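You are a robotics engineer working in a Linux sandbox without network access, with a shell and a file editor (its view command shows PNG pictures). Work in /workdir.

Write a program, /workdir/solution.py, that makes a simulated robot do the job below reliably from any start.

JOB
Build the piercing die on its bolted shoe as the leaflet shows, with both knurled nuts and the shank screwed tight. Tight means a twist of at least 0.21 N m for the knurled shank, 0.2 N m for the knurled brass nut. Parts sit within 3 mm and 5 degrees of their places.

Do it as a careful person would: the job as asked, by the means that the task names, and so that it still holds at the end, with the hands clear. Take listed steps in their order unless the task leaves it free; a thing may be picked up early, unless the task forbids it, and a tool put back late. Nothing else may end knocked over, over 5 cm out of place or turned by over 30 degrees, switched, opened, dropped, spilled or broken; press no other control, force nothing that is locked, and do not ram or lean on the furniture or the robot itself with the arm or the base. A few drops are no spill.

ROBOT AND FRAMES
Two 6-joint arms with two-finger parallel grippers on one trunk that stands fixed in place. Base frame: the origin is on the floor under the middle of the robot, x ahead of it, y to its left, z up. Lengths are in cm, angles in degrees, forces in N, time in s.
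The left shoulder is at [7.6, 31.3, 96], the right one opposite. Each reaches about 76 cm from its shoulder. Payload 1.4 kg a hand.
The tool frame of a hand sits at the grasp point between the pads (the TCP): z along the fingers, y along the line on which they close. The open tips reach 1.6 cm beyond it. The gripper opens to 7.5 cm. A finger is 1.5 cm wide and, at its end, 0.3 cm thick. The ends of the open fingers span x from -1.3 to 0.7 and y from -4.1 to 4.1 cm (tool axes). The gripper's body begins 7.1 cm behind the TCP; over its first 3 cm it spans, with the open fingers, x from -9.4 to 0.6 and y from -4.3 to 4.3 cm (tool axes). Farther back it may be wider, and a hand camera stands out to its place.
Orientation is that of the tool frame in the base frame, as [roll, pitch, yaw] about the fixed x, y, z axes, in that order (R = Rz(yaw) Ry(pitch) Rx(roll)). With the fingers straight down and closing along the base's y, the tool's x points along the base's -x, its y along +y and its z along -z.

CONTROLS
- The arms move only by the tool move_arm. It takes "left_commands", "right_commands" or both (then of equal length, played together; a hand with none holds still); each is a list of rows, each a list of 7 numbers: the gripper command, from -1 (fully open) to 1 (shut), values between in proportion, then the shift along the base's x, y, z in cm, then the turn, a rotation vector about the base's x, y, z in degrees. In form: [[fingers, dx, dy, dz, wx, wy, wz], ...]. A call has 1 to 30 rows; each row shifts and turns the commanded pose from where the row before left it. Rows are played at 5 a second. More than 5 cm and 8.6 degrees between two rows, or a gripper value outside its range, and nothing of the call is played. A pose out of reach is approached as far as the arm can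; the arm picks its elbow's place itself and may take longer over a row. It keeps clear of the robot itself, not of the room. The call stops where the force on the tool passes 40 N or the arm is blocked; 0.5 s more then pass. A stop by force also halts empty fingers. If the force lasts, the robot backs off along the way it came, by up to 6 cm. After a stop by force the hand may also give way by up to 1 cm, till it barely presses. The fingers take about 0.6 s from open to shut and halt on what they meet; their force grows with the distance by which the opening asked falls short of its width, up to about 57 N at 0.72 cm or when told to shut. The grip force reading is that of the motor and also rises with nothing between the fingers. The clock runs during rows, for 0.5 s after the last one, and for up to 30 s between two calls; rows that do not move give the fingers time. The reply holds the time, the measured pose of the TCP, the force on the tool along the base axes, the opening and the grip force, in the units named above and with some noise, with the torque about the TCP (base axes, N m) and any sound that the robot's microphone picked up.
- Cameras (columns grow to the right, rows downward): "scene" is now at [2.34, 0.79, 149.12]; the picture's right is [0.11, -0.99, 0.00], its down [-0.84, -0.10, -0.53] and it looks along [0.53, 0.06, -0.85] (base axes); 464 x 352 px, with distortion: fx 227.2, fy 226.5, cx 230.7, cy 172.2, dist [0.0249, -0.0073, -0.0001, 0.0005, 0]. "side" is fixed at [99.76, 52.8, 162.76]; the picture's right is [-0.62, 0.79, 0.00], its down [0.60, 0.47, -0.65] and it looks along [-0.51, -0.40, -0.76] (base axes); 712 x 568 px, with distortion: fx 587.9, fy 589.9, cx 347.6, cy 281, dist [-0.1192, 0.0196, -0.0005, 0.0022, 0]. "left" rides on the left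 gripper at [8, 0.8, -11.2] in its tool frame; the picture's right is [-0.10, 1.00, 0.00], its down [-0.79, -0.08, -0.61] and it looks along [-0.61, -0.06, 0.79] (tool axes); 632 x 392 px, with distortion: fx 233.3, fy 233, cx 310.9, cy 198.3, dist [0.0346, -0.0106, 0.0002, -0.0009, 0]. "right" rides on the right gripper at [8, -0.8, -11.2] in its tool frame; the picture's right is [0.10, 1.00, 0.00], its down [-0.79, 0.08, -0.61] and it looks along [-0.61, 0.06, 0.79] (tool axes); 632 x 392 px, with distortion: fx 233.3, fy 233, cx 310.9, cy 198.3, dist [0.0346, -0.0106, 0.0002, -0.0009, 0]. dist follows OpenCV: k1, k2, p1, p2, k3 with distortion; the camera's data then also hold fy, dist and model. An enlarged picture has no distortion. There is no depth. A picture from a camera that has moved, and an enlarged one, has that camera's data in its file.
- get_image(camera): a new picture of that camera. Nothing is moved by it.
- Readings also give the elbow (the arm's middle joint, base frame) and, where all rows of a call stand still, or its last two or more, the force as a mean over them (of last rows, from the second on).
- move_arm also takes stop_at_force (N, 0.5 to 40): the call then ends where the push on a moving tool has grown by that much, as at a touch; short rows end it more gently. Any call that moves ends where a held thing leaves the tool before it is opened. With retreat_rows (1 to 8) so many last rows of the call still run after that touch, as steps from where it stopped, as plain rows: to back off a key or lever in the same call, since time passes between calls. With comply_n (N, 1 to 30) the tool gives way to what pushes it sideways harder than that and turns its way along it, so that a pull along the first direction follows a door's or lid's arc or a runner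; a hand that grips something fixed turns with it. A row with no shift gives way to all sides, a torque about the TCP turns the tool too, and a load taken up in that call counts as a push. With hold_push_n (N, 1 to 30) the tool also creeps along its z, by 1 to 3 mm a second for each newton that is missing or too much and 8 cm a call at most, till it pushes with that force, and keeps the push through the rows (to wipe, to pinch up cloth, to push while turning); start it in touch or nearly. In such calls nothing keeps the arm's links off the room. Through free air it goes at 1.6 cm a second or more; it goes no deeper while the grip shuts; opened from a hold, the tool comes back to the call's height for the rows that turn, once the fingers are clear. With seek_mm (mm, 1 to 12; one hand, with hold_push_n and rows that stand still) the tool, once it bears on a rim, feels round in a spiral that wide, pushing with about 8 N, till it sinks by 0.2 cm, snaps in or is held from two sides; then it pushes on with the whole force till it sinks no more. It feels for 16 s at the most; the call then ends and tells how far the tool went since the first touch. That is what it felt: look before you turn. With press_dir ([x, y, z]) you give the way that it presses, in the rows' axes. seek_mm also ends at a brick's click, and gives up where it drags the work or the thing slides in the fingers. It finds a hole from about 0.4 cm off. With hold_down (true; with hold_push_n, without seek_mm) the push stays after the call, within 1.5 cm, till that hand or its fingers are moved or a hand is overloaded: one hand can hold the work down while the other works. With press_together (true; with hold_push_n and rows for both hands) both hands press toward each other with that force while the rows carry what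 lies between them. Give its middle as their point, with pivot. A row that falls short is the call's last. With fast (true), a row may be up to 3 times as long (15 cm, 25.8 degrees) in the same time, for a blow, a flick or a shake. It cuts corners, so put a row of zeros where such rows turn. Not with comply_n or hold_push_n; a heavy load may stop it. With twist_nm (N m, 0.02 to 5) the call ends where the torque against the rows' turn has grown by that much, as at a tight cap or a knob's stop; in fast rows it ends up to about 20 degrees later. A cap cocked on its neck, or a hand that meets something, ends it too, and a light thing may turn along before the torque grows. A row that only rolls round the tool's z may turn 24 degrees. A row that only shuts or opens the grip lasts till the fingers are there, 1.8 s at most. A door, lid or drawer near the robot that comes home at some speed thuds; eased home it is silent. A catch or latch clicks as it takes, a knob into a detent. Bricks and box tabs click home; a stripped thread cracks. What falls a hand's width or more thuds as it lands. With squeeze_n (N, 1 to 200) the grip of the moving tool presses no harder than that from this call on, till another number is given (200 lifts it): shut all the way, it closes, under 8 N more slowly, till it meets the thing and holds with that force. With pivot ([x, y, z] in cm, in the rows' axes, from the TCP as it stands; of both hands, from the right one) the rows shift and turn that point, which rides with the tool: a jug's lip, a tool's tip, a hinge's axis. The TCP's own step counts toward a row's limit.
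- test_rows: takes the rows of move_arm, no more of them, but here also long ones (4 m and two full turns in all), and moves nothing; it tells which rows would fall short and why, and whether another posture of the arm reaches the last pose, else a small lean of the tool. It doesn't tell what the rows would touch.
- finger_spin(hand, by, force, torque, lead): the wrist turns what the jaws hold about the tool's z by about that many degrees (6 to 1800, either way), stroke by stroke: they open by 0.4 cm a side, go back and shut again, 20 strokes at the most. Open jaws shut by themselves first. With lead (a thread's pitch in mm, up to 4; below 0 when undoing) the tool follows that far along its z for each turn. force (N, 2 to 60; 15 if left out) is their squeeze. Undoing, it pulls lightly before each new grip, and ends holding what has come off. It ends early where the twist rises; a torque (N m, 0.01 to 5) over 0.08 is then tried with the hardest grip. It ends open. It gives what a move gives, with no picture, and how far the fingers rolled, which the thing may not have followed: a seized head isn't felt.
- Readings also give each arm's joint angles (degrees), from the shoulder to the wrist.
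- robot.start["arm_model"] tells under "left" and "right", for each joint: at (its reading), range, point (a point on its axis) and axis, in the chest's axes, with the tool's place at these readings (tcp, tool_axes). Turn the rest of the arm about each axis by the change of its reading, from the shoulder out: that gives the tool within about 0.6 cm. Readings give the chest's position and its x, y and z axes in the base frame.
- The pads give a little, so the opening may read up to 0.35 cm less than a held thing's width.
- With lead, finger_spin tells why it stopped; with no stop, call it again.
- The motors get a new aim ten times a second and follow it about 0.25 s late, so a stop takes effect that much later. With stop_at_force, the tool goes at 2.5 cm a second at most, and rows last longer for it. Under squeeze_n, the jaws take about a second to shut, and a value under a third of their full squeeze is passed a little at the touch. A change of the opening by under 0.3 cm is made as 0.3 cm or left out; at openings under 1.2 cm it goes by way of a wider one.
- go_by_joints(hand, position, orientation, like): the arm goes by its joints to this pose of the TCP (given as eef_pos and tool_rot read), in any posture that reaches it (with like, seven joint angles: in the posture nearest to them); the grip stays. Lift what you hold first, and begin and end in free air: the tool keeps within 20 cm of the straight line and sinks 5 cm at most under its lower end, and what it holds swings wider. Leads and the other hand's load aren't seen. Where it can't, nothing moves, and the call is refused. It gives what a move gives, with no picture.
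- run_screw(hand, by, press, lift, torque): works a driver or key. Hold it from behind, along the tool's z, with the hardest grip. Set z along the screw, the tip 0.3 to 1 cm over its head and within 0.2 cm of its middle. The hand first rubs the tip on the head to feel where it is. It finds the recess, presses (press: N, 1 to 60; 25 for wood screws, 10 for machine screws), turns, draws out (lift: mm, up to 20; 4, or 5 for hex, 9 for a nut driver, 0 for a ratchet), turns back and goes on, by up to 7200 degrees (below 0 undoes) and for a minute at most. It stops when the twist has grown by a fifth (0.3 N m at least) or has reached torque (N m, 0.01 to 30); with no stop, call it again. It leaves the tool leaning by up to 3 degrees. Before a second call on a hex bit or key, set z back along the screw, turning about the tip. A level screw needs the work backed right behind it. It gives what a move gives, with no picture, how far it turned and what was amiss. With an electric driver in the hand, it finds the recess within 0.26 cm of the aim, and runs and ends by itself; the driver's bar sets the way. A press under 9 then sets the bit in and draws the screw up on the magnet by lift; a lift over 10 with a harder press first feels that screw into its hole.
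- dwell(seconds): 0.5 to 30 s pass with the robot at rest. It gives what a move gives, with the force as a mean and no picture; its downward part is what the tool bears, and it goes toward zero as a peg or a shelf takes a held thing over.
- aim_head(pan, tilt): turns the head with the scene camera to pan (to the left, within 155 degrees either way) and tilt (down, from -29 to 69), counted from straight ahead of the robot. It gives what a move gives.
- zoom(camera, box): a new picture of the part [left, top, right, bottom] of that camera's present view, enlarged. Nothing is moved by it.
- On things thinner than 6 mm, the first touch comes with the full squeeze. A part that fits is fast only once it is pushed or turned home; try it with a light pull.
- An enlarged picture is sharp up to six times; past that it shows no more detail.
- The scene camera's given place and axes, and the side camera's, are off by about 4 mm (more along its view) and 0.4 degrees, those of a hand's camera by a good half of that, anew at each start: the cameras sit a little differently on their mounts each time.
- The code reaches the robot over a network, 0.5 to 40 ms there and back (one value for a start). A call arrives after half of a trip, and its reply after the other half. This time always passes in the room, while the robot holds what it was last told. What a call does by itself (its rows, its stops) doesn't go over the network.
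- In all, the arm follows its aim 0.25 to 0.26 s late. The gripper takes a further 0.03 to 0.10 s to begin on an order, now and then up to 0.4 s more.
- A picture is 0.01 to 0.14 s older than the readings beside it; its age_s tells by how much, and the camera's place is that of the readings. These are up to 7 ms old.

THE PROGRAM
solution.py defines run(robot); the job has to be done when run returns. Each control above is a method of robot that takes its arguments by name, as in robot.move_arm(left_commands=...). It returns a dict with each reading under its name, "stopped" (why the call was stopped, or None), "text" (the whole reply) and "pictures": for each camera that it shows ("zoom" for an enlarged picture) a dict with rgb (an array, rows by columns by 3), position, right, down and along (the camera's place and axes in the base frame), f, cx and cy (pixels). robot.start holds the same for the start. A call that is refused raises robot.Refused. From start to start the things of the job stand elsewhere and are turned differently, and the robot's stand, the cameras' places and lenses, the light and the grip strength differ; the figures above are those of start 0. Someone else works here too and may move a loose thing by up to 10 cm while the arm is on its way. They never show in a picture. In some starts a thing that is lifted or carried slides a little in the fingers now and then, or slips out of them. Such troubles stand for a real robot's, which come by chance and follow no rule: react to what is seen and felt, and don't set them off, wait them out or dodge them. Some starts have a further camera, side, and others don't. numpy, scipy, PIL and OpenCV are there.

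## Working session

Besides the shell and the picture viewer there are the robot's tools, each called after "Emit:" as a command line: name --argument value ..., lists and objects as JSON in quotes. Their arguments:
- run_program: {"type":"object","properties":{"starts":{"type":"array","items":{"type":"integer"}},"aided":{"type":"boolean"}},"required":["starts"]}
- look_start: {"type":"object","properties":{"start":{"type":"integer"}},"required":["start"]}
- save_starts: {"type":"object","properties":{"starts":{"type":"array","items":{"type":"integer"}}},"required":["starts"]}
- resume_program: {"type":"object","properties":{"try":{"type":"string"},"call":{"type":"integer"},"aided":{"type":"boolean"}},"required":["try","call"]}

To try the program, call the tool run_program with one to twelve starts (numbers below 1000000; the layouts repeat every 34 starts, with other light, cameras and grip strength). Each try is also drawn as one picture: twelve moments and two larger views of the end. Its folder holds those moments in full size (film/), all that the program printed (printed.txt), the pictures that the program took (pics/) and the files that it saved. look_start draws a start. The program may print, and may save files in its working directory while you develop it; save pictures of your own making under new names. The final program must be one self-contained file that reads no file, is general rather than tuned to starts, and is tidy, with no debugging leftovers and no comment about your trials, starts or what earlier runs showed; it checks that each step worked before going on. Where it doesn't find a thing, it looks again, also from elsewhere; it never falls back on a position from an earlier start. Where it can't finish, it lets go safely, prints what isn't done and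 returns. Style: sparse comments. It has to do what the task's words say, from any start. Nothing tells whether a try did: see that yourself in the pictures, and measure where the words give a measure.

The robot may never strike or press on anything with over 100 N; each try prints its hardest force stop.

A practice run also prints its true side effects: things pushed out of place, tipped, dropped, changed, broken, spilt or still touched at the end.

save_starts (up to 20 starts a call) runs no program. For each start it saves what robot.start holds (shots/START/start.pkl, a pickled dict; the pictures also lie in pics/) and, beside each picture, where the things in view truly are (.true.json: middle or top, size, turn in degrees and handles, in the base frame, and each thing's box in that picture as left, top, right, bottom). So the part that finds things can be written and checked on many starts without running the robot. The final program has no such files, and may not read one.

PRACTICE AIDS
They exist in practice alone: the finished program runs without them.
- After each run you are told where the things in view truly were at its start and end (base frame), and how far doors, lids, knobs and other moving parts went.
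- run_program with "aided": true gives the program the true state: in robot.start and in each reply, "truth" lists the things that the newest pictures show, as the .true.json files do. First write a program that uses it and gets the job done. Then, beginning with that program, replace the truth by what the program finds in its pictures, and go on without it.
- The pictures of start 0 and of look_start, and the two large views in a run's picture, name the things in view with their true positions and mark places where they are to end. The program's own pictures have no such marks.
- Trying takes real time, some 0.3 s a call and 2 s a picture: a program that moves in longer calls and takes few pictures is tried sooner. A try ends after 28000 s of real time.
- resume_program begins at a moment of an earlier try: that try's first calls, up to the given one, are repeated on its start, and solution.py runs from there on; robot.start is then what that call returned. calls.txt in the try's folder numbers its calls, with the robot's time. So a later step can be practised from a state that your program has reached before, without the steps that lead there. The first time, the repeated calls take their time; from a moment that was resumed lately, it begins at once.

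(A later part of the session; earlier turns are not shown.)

Emit:
run_program --starts '[6,0,7,2]'

```text
start 6: the program ran to its end; ended at 204 s after 172 calls; force stops 0; side effects: none; picture: runs/012_start6/film.png
truly, at the start (base frame, cm): black die block middle [46.1, 43.7, 74.8], turned 12.0 degrees; yellow stripper plate middle [36.2, 9.3, 74.4], turned -122.0 degrees; short locating pin middle [39.4, 35.9, 75.0], turned 125.0 degrees; red punch holder middle [30.6, -37.1, 76.2], turned 75.0 degrees; black backing disc middle [40.1, -56.1, 74.4], turned 16.0 degrees; guide pillar middle [52.9, 34.6, 80.0], turned -103.0 degrees; steel die button middle [49.5, 11.9, 74.8], turned -145.0 degrees; green spacer middle [32.9, 31.8, 74.5], turned 176.0 degrees; blue die spring middle [51.9, -42.5, 76.6], turned -123.0 degrees; brass guide bush middle [56.7, -28.2, 75.2], turned 31.0 degrees; piercing punch middle [50.7, 25.3, 77.2], turned -103.0 degrees; guide pillar middle [51.7, 29.7, 80.0], turned -103.0 degrees; steel die button middle [53.3, 6.0, 74.8], turned 83.0 degrees; green spacer middle [38.2, 29.2, 74.5], turned 29.0 degrees; blue die spring middle [34.6, -13.4, 76.6], turned -47.0 degrees; brass guide bush middle [41.5, -31.7, 75.2], turned -165.0 degrees
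truly, at the end (base frame, cm): black die block middle [46.1, 43.7, 74.8], turned 12.0 degrees; yellow stripper plate middle [36.2, 9.3, 74.4], turned -122.0 degrees; short locating pin middle [39.4, 35.9, 75.0], turned 125.0 degrees; red punch holder middle [30.8, -37.0, 76.2], turned 75.0 degrees; black backing disc middle [40.1, -56.1, 74.4], turned 16.0 degrees; guide pillar middle [45.0, -13.5, 79.8], turned -103.0 degrees; steel die button middle [49.5, 11.9, 74.8], turned -145.0 degrees; green spacer middle [32.9, 31.8, 74.5], turned 176.0 degrees; blue die spring middle [45.0, 3.4, 79.0], turned -123.0 degrees; brass guide bush middle [45.0, 3.5, 82.8], turned -137.0 degrees; piercing punch middle [50.7, 25.3, 77.2], turned -103.0 degrees; guide pillar middle [45.0, 3.5, 79.8], turned -140.0 degrees; steel die button middle [53.3, 6.0, 74.8], turned 83.0 degrees; green spacer middle [38.2, 29.2, 74.5], turned 29.0 degrees; blue die spring middle [45.1, -13.6, 79.0], turned 1.0 degrees; brass guide bush middle [45.0, -13.5, 82.8], turned -81.0 degrees

start 0: the program ran to its end; ended at 131 s after 104 calls; force stops 0; side effects: none; picture: runs/012_start0/film.png
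truly, at the start (base frame, cm): black die block middle [39.6, 14.4, 74.8], turned 116.0 degrees; yellow stripper plate middle [46.1, 53.4, 74.4], turned 68.0 degrees; short locating pin middle [39.2, 54.9, 75.0], turned -16.0 degrees; red punch holder middle [35.1, -9.7, 76.2], turned -91.0 degrees; black backing disc middle [63.9, -10.0, 74.4], turned 139.0 degrees; guide pillar middle [59.7, 52.3, 80.0], turned -73.0 degrees; steel die button middle [40.7, 2.4, 74.8], turned -55.0 degrees; green spacer middle [40.8, 28.4, 74.5], turned -131.0 degrees; blue die spring middle [52.2, -43.9, 76.6], turned -131.0 degrees; brass guide bush middle [63.4, -1.7, 75.2], turned 12.0 degrees; piercing punch middle [62.6, 43.2, 77.2], turned -73.0 degrees; guide pillar middle [61.2, 47.5, 80.0], turned -73.0 degrees; steel die button middle [49.8, 25.3, 74.8], turned 125.0 degrees; green spacer middle [45.4, 44.3, 74.5], turned 164.0 degrees; blue die spring middle [53.2, -17.2, 76.6], turned -121.0 degrees; brass guide bush middle [47.4, -32.6, 75.2], turned 93.0 degrees
truly, at the end (base frame, cm): black die block middle [39.6, 14.4, 74.8], turned 116.0 degrees; yellow stripper plate middle [46.1, 53.4, 74.4], turned 68.0 degrees; short locating pin middle [39.2, 54.9, 75.0], turned -16.0 degrees; red punch holder middle [35.1, -9.7, 76.2], turned -91.0 degrees; black backing disc middle [63.9, -10.0, 74.4], turned 139.0 degrees; guide pillar middle [50.0, 1.5, 79.8], turned -74.0 degrees; steel die button middle [40.7, 2.4, 74.8], turned -55.0 degrees; green spacer middle [40.8, 28.4, 74.5], turned -131.0 degrees; blue die spring middle [52.2, -43.8, 76.6], turned -130.0 degrees; brass guide bush middle [63.4, -1.7, 75.2], turned 12.0 degrees; piercing punch middle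 [62.5, 43.2, 77.2], turned -72.0 degrees; guide pillar middle [50.0, 18.5, 79.8], turned -72.0 degrees; steel die button middle [49.8, 25.3, 74.8], turned 125.0 degrees; green spacer middle [45.4, 44.3, 74.5], turned 164.0 degrees; blue die spring middle [50.1, 1.5, 79.0], turned -120.0 degrees; brass guide bush middle [47.4, -32.6, 75.2], turned 93.0 degrees

start 7: the program ran to its end; ended at 396 s after 319 calls; force stops 0; side effects: none; picture: runs/012_start7/film.png
truly, at the start (base frame, cm): black die block middle [34.9, -4.5, 74.8], turned -91.0 degrees; yellow stripper plate middle [33.4, 51.4, 74.4], turned 139.0 degrees; short locating pin middle [45.4, 19.1, 75.0], turned -113.0 degrees; red punch holder middle [29.6, -25.1, 76.2], turned -90.0 degrees; black backing disc middle [48.6, -29.4, 74.4], turned -174.0 degrees; guide pillar middle [50.3, 39.9, 80.0], turned -88.0 degrees; steel die button middle [35.5, 8.5, 74.8], turned -169.0 degrees; green spacer middle [25.0, 3.5, 74.5], turned -132.0 degrees; blue die spring middle [37.3, -17.3, 76.6], turned 12.0 degrees; brass guide bush middle [47.5, -22.1, 75.2], turned 75.0 degrees; piercing punch middle [50.6, 30.4, 77.2], turned -88.0 degrees; guide pillar middle [50.5, 34.9, 80.0], turned -88.0 degrees; steel die button middle [29.1, 25.3, 74.8], turned -128.0 degrees; green spacer middle [36.2, 36.0, 74.5], turned -158.0 degrees; blue die spring middle [59.2, -24.0, 76.6], turned 135.0 degrees; brass guide bush middle [55.3, -0.9, 75.2], turned 5.0 degrees
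truly, at the end (base frame, cm): black die block middle [45.0, 5.1, 77.2], turned -90.0 degrees; yellow stripper plate middle [45.0, 5.0, 79.7], turned -90.0 degrees; short locating pin middle [45.0, 5.0, 77.8], turned -35.0 degrees; red punch holder middle [29.6, -25.1, 76.2], turned -90.0 degrees; black backing disc middle [48.6, -29.4, 74.4], turned -174.0 degrees; guide pillar middle [50.3, 39.9, 80.0], turned -88.0 degrees; steel die button middle [45.0, 3.5, 77.2], turned -157.0 degrees; green spacer middle [45.0, 9.1, 78.5], turned 180.0 degrees; blue die spring middle [37.3, -17.3, 76.6], turned 12.0 degrees; brass guide bush middle [47.5, -22.1, 75.2], turned 75.0 degrees; piercing punch middle [50.6, 30.4, 77.2], turned -88.0 degrees; guide pillar middle [50.5, 34.9, 80.0], turned -88.0 degrees; steel die button middle [45.0, 6.7, 77.2], turned 121.0 degrees; green spacer middle [43.9, 3.5, 78.5], turned -101.0 degrees; blue die spring middle [59.2, -24.0, 76.6], turned 135.0 degrees; brass guide bush middle [55.3, -0.9, 75.2], turned 5.0 degrees

start 2: the program ran to its end; ended at 402 s after 324 calls; force stops 0; side effects: none; picture: runs/012_start2/film.png
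truly, at the start (base frame, cm): black die block middle [42.4, 44.4, 74.8], turned -84.0 degrees; yellow stripper plate middle [36.7, 24.9, 74.4], turned -117.0 degrees; short locating pin middle [34.6, 24.2, 75.8], turned 15.0 degrees; red punch holder middle [35.1, -9.6, 76.2], turned -73.0 degrees; black backing disc middle [26.8, -41.4, 74.4], turned -7.0 degrees; guide pillar middle [53.9, 36.9, 80.0], turned -86.0 degrees; steel die button middle [24.7, 1.2, 74.8], turned 108.0 degrees; green spacer middle [49.6, 44.9, 74.5], turned 100.0 degrees; blue die spring middle [46.2, -16.6, 76.6], turned 109.0 degrees; brass guide bush middle [55.6, -50.2, 75.2], turned 29.0 degrees; piercing punch middle [54.5, 27.4, 77.2], turned -86.0 degrees; guide pillar middle [54.2, 31.9, 80.0], turned -86.0 degrees; steel die button middle [45.6, 18.7, 74.8], turned -39.0 degrees; green spacer middle [61.2, 39.0, 74.5], turned 97.0 degrees; blue die spring middle [50.0, -42.5, 76.6], turned 93.0 degrees; brass guide bush middle [51.9, -15.2, 75.2], turned 85.0 degrees
truly, at the end (base frame, cm): black die block middle [45.0, 0.1, 77.2], turned 90.0 degrees; yellow stripper plate middle [45.0, 0.1, 79.4], turned -91.0 degrees; short locating pin middle [45.0, 0.1, 77.8], turned 15.0 degrees; red punch holder middle [35.1, -9.6, 76.2], turned -73.0 degrees; black backing disc middle [26.8, -41.4, 74.4], turned -7.0 degrees; guide pillar middle [53.9, 36.9, 80.0], turned -86.0 degrees; steel die button middle [45.0, -1.5, 77.2], turned 146.0 degrees; green spacer middle [45.0, -3.9, 78.5], turned 15.0 degrees; blue die spring middle [46.2, -16.6, 76.6], turned 109.0 degrees; brass guide bush middle [55.6, -50.2, 75.2], turned 29.0 degrees; piercing punch middle [54.5, 27.4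, 77.2], turned -86.0 degrees; guide pillar middle [54.2, 31.9, 80.0], turned -86.0 degrees; steel die button middle [45.0, 1.7, 77.2], turned -147.0 degrees; green spacer middle [45.0, 4.0, 78.5], turned 105.0 degrees; blue die spring middle [50.0, -42.5, 76.6], turned 93.0 degrees; brass guide bush middle [51.9, -15.2, 75.2], turned 85.0 degrees
```

```bash
cd /workdir; ls; ls runs | tail -20; wc -l src/*.py
```

```text
pics
runs
shots
solution.py
src
start0
tools
007_start0
007_start1
007_start2
007_start3
008_start0
009_start0
009_start2
009_start6
009_start7
010_start2
010_start6
010_start7
011_start0
011_start2
011_start6
011_start7
012_start0
012_start2
012_start6
012_start7
   298 src/a_geom.py
    72 src/b_parts.py
   243 src/c_fit.py
   257 src/d_find.py
    75 src/dev_main.py
   275 src/e_arm.py
    19 src/exp1.py
    52 src/exp2.py
    54 src/exp3.py
    33 src/exp4.py
   231 src/f_plan.py
   408 src/g_job.py
    68 src/kin0.py
    41 src/x_exp.py
    26 src/x_try.py
  2152 total
```

```bash
cd /workdir; cat src/a_geom.py src/b_parts.py
```

```text
from collections import namedtuple
from functools import cached_property, lru_cache

import cv2
import numpy as np
from scipy.linalg import block_diag
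from scipy.spatial.transform import Rotation

X, Y, Z = np.eye(3)
TABLE = 74.0


# ---------------------------------------------------------------- frames

def turn(vec):
    return cv2.Rodrigues(np.radians(np.asarray(vec, float)))[0]


def turn_of(R):
    return Rotation.from_matrix(R).as_rotvec(degrees=True)


def frame(p=(0, 0, 0), R=None):
    T = np.eye(4)
    T[:3, 3] = p
    if R is not None:
        T[:3, :3] = R
    return T


def hinge(axis, degrees):
    """Frames turned about x, y or z (0, 1, 2) by an angle or an array of them."""
    a, i, j = np.radians(degrees), (axis + 1) % 3, (axis + 2) % 3
    T = np.tile(np.eye(4), np.shape(a) + (1, 1))
    T[..., i, i] = T[..., j, j] = np.cos(a)
    T[..., j, i], T[..., i, j] = np.sin(a), -np.sin(a)
    return T


def inv(T):
    return np.linalg.inv(T)


def apply(T, P):
    return np.asarray(P) @ T[:3, :3].T + T[:3, 3]


def flat(x, y, z, yaw=0.0):
    return frame((x, y, z), turn(Z * yaw))


def shifted(T, d):
    return frame(d) @ T


def nudged(T, d, about):
    """T shifted by d[:3] and turned by d[3:] about a point."""
    R = turn(d[3:])
    return frame(about + R @ (T[:3, 3] - about) + d[:3], R @ T[:3, :3])


def difference(A, B, point=np.zeros(3)):
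    """The shift of a point of a frame, and the turn, that lead from pose A to pose B."""
    return np.r_[apply(B, point) - apply(A, point), turn_of(B[:3, :3] @ A[:3, :3].T)]


def heading(v):
    return np.degrees(np.arctan2(v[1], v[0]))


def angle(a, b):
    return np.degrees(np.arctan2(norm(np.cross(a, b)), np.dot(a, b)))


def norm(v):
    return np.linalg.norm(v, axis=-1)


def unit(v):
    return v / (norm(v)[..., None] + 1e-12)


def wrap(a, period=360.0):
    return (a + period / 2) % period - period / 2


def swing(a, b):
    """The smallest turn that takes direction a to direction b."""
    return turn(unit(np.cross(a, b)) * angle(a, b))


# ---------------------------------------------------------------- solids

def segment(a, b, step):
    a, b = np.asarray(a, float), np.asarray(b, float)
    n = max(2, int(norm(b - a) / step))
    return a + np.outer((np.arange(n) + .5) / n, b - a), np.tile(unit(b - a), (n, 1))


def circle(x, y, z, r, step):
    n = max(12, int(2 * np.pi * r / step))
    a = (np.arange(n) + .5) * 2 * np.pi / n
    return np.c_[x + r * np.cos(a), y + r * np.sin(a), np.full(n, z)], np.c_[-np.sin(a), np.cos(a), np.zeros(n)]


class Round:
    """A turned solid along z, given by (z, radius) corners of its outside and of its bore."""

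    def __init__(self, outside, bore=(), x=0.0, y=0.0, rims=None):
        self.outside, self.bore = np.array(outside, float), np.array(bore, float)
        self.x, self.y = x, y
        self.rims = list(outside) + list(bore) if rims is None else rims
        r = self.outside[:, 1].max()
        self.low = np.array([x - r, y - r, self.outside[0, 0]])
        self.high = np.array([x + r, y + r, self.outside[-1, 0]])

    def distance(self, P):
        r, z = np.hypot(P[..., 0] - self.x, P[..., 1] - self.y), P[..., 2]
        out = r - np.interp(z, *self.outside.T)
        if len(self.bore):
            out = np.maximum(out, np.interp(z, *self.bore.T) - r)
        up = np.maximum(self.low[2] - z, z - self.high[2])
        return np.where((out > 0) & (up > 0), np.hypot(out, up), np.maximum(out, up))

    def edges(self, eye, step):
        found = [circle(self.x, self.y, z, r, step) for z, r in self.rims]
        dx, dy = eye[0] - self.x, eye[1] - self.y
        for (z0, r), (z1, r1) in zip(self.outside, self.outside[1:]):
            if abs(r - r1) < 1e-6 and z1 - z0 > .25 and np.hypot(dx, dy) > 1.2 * r:
                for side in (1, -1):
                    a = np.arctan2(dy, dx) + side * np.arccos(r / np.hypot(dx, dy))
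                    x, y = self.x + r * np.cos(a), self.y + r * np.sin(a)
                    found.append(segment((x, y, z0), (x, y, z1), step))
        return found


class Slab:
    """A box with upright holes, given as (x, radius), along its middle line."""

    def __init__(self, length, width, z0, z1, holes=(), x=0.0):
        self.low = np.array([x - length / 2, -width / 2, z0])
        self.high = np.array([x + length / 2, width / 2, z1])
        self.holes = holes

    def distance(self, P):
        d = np.maximum(self.low - P, P - self.high)
        out = norm(np.maximum(d, 0)) + np.minimum(d.max(-1), 0)
        for x, r in self.holes:
            out = np.maximum(out, r - np.hypot(P[..., 0] - x, P[..., 1]))
        return out

    def edges(self, eye, step):
        (x0, y0, z0), (x1, y1, z1) = self.low, self.high
        ring = [(x0, y0), (x1, y0), (x1, y1), (x0, y1)]
        found = []
        for a, b in zip(ring, ring[1:] + ring[:1]):
            found += [segment((*a, z), (*b, z), 1.5 * step) for z in (z0, z1)]
            found.append(segment((*a, z0), (*a, z1), 1.5 * step))
        return found + [circle(x, 0, z1, r, step) for x, r in self.holes]


def crosses(solid, A, B, margin, samples=24):
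    """Which of the lines from the points A to the point B pass through a solid."""
    D = B - A
    D = np.where(np.abs(D) < 1e-9, 1e-9, D)
    t0, t1 = (solid.low - max(margin, 0) - A) / D, (solid.high + max(margin, 0) - A) / D
    near, far = np.maximum(np.minimum(t0, t1).max(1), 0), np.minimum(np.maximum(t0, t1).min(1), 1)
    hit = far > near
    if hit.any():
        t = near[hit, None] + (far - near)[hit, None] * ((np.arange(samples) + .5) / samples) ** 1.5
        hit[hit] = solid.distance(A[hit, None] + t[..., None] * D[hit, None]).min(1) < margin
    return hit


class Finger:
    """One finger in the tool frame: a wedge whose inner face lies half the opening from the middle."""

    def __init__(self, side, opening):
        self.side, self.half = side, opening / 2
        ys = side * self.half, side * (self.half + 3.2)
        self.low, self.high = np.array([-9.6, min(ys), -7.3]), np.array([.65, max(ys), 1.6])

    @staticmethod
    def back(z):
        return np.interp(z, (-5.6, -4.2, 1.6), (-9.6, -5.9, -.6))

    @staticmethod
    def thickness(z):
        return np.interp(z, (-6, -1.3, 1.6), (3.1, .76, .22))

    def distance(self, P):
        x, u, z = P[..., 0], self.side * P[..., 1] - self.half, P[..., 2]
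        return np.max([x - .65, .74 * (self.back(z) - x), -u, .92 * (u - self.thickness(z)), z - 1.6, -7.3 - z], 0)


class Lines:
    """Edges without a body."""

    def __init__(self, lines):
        self.lines = np.array(lines)
        self.low, self.high = self.lines.min((0, 1)), self.lines.max((0, 1))

    def distance(self, P):
        return np.ones(P.shape[:-1])

    def edges(self, eye, step):
        return [segment(a, b, step) for a, b in self.lines]


class Shape:
    def __init__(self, name, solids, tint=None, grip=None, weight=0.0):
        self.name, self.solids, self.tint, self.grip, self.weight = name, solids, tint, grip, weight
        self.low = np.min([s.low for s in solids], 0)
        self.high = np.max([s.high for s in solids], 0)
        self.middle, self.radius = (self.low + self.high) / 2, norm(self.high - self.low) / 2
        self.round = len(solids) == 1 and isinstance(solids[0], Round)

    def distance(self, P):
        return np.min([s.distance(P) for s in self.solids], 0)

    @cached_property
    def filling(self):
        axes = (np.linspace(a, b, int((b - a) / .15) + 2) for a, b in zip(self.low, self.high))
        P = np.stack(np.meshgrid(*axes), -1).reshape(-1, 3)
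        return P[self.distance(P) < .03]

    @cached_property
    def centre(self):
        return self.filling.mean(0)

    @cached_property
    def skin(self):
        return np.random.default_rng(0).permutation(self.filling[self.distance(self.filling) > -.12])

    @cached_property
    def lying(self):
        """The pose in which a turned part rests on its side, top end toward x."""
        corners = self.solids[0].outside - (self.centre[2], 0)
        leans = np.radians(np.arange(-25, 25.1, .5))
        heights = (np.outer(np.cos(leans), corners[:, 1]) + np.outer(np.sin(leans), corners[:, 0])).max(1)
        R = turn(Y * (90 + np.degrees(leans[heights.argmin()])))
        return frame(Z * heights.min() - R @ Z * self.centre[2], R)


def leeway(shift, turns, R=np.eye(3)):
    """Covariance of a pose from its spreads along (cm) and about (degrees) the axes R."""
    A = np.kron(np.eye(2), R) * np.maximum(np.r_[shift * np.ones(3), turns * np.ones(3)], 1e-3)
    return A @ A.T


class Body:
    """A shape at a pose. Once loosened, a fit may move it about its pivot."""

    def __init__(self, shape, pose):
        self.shape, self.pose = shape, pose
        self.give = self.expected = self.pivot = self.spread = None

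    def loosen(self, give, pivot=None):
        self.give, self.expected = give, self.pose
        self.pivot = self.shape.middle if pivot is None else pivot
        return self

    @property
    def name(self):
        return self.shape.name

    @property
    def position(self):
        return self.pose[:3, 3]

    @property
    def axis(self):
        return self.pose[:3, 2]

    @property
    def middle(self):
        return apply(self.pose, self.shape.middle)

    def points(self, count=None):
        return apply(self.pose, self.shape.skin[:count])

    def distance(self, P):
        return self.shape.distance(apply(inv(self.pose), P))

    def edges(self, eye, step):
        eye = apply(inv(self.pose), eye)
        P, D = (np.vstack(v) for v in zip(*(e for s in self.shape.solids for e in s.edges(eye, step))))
        seen = ~np.any([crosses(s, P, eye, -.015) for s in self.shape.solids], 0)
        return P[seen], D[seen]

    def hides(self, P, eye, margin):
        way = unit(P - eye)
        near = norm(np.cross(self.middle - eye, way)) < self.shape.radius + .2
        if near.any():
            back = inv(self.pose)
            P, eye = apply(back, P[near]), apply(back, eye)
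            near[near] = np.any([crosses(s, P, eye, margin) for s in self.shape.solids], 0)
        return near


# ---------------------------------------------------------------- the kit

def tube(radius, height, bore):
    return Round([(0, radius), (height, radius)], [(0, bore), (height, bore)])


def pairs(*holes):
    return [(side * x, r) for x, r in holes for side in (1, -1)]


def stud(x, radius, z0, z1):
    top = [(z1 - .11, radius), (z1, radius - .11)]
    return Round([(z0, radius)] + top, x=x, rims=top)


# Where a part is held: its width there, the stretch of its axis with that width, and the height of the finger tips.
Grip = namedtuple('Grip', 'width low high tip')

SHOE = Shape('shoe', [Slab(22, 8.38, 0, 2.39, pairs((8.5, .815)))]
             + [Slab(2.6, 5.95, 0, .85, x=x) for x in (12.3, -12.3)]
             + [stud(x, .39, 2.39, 7.39) for x in (4, -4)]
             + [Round([(.85, .72), (1.4, .72)], x=x, y=y, rims=[(1.4, .62)]) for x in (12.35, -12.35) for y in (1.6, -1.6)], 'grey')
RACK_HOLES = [(-8.6, .91), (-3.6, .91), (.9, .5), (4.9, .5), (8.7, .38)]
RACK = Shape('rack', [Slab(21.9, 4.8, 0, 2.83, RACK_HOLES)], 'beech')
LEAFLET = Shape('leaflet', [Slab(42, .5, 0, 31)], 'grey')

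BLOCK = Shape('block', [Slab(10.4, 4.6, 0, 1.6, pairs((4, .435), (1.6, .822)) + [(0, .325)])], 'grey', Grip(4.6, 0, 1.6, .3), 5.2)
STRIPPER = Shape('stripper', [Slab(10.4, 4.6, 0, .8, pairs((4, .44), (1.6, .48)))], 'gold', Grip(4.6, 0, .8, .15), 2)
HOLDER = Shape('holder', [Slab(21.6, 4.6, 0, 1.4, pairs((8.5, 1.245), (1.6, .425))), stud(0, .5, 1.4, 4.4)],
               'red', Grip(1, 1.4, 4.3, 1.8), 6)
BUTTON = Shape('button', [Round([(0, .695), (.105, .8), (1.495, .8), (1.6, .695)], [(0, .436), (1.6, .436)])],
               'grey', Grip(1.6, .1, 1.5, .85))
PIN = Shape('pin', [Round([(0, .3), (1.19, .3), (1.2, .6), (1.95, .6), (2.1, .45)])], 'grey', Grip(1.2, 1.2, 1.95, 1.2))
SPACER = Shape('spacer', [tube(1.1, 1, .447)], 'green', Grip(2.2, 0, 1, .2))
NUT = Shape('nut', [Round([(0, 1.2), (1.2, 1.2)], [(0, .42), (1.11, .42), (1.2, .51)])], 'gold', Grip(2.4, 0, 1.2, .3))
PILLAR = Shape('pillar', [Round([(0, .65), (.15, .8), (10.65, .8), (10.8, .65)])], 'grey', Grip(1.6, .15, 10.65, 8.2), 1.7)
SPRING = Shape('spring', [tube(1.6, 5.2, .913)], 'blue', Grip(3.2, 0, 5.2, 3), 1)
BUSH = Shape('bush', [Round([(0, 1.7), (.7, 1.7), (.71, 1.218), (2.25, 1.218), (2.4, 1.07)], [(0, .828), (2.4, .828)])],
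             'gold', Grip(2.44, .7, 2.25, 1.2), .7)
PUNCH = Shape('punch', [Round([(0, .4), (4.59, .4), (4.6, .65), (5.24, .65), (5.3, .59)])], 'grey', Grip(1.3, 4.6, 5.25, 4.45))
DISC = Shape('disc', [tube(2.6, .8, .528)], 'grey', Grip(5.2, 0, .8, .15), 1.3)
SHANK = Shape('shank', [Round([(0, 1.52), (1.19, 1.52), (1.2, 1.21), (4.17, 1.21), (4.37, 1.01)], [(0, .55), (1.6, .55), (1.61, -2)],
                              rims=[(0, 1.52), (0, .55), (1.19, 1.52), (1.2, 1.21), (4.17, 1.21), (4.37, 1.01)])],
              'grey', Grip(2.4, 1.2, 4.15, 2), 1.6)

# Colours as (log red/green, log green/blue) against the table's wood, and how far they may stray.
TINTS = dict(red=(.9, -.13, .45), gold=(.15, .85, .55), green=(-.75, .13, .4), blue=(-.5, -.8, .3),
             grey=(-.2, -.36, .26), beech=(.11, .05, .07), wood=(0, 0, .1))

REVERSIBLE = (BUTTON, SPACER, NUT, PILLAR, SPRING, DISC)
UNSTEADY = (PIN, PILLAR, PUNCH)
THREADED = (NUT, SHANK)

# Where each part goes on the shoe: its x and z there, the part that guides it in, the level at which that begins,
# and how far above its seat the fingers have to let it go.
Seat = namedtuple('Seat', 'shape x z guide entry drop')
SEATS = [Seat(shape, x, *rest) for shape, xs, *rest in (
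    (BLOCK, (0,), 2.39, SHOE, 7.39, 0),
    (BUTTON, (-1.6, 1.6), 2.39, BLOCK, 3.99, .9),
    (PIN, (0,), 2.79, BLOCK, 3.99, .2),
    (SPACER, (-4, 4), 3.99, SHOE, 7.39, 0),
    (STRIPPER, (0,), 4.99, SHOE, 7.39, 0),
    (NUT, (-4, 4), 5.79, SHOE, 7.39, 0),
    (PILLAR, (-8.5, 8.5), .4, SHOE, 2.39, 0),
    (SPRING, (-8.5, 8.5), 2.39, PILLAR, 11.2, 0),
    (BUSH, (-8.5, 8.5), 7.59, PILLAR, 11.2, 0),
    (HOLDER, (0,), 8.29, BUSH, 9.99, 0),
    (PUNCH, (-1.6, 1.6), 5.09, HOLDER, 9.69, .35),
    (DISC, (0,), 10.39, HOLDER, 12.69, 0),
    (SHANK, (0,), 11.19, HOLDER, 12.69, 0)) for x in xs]
```

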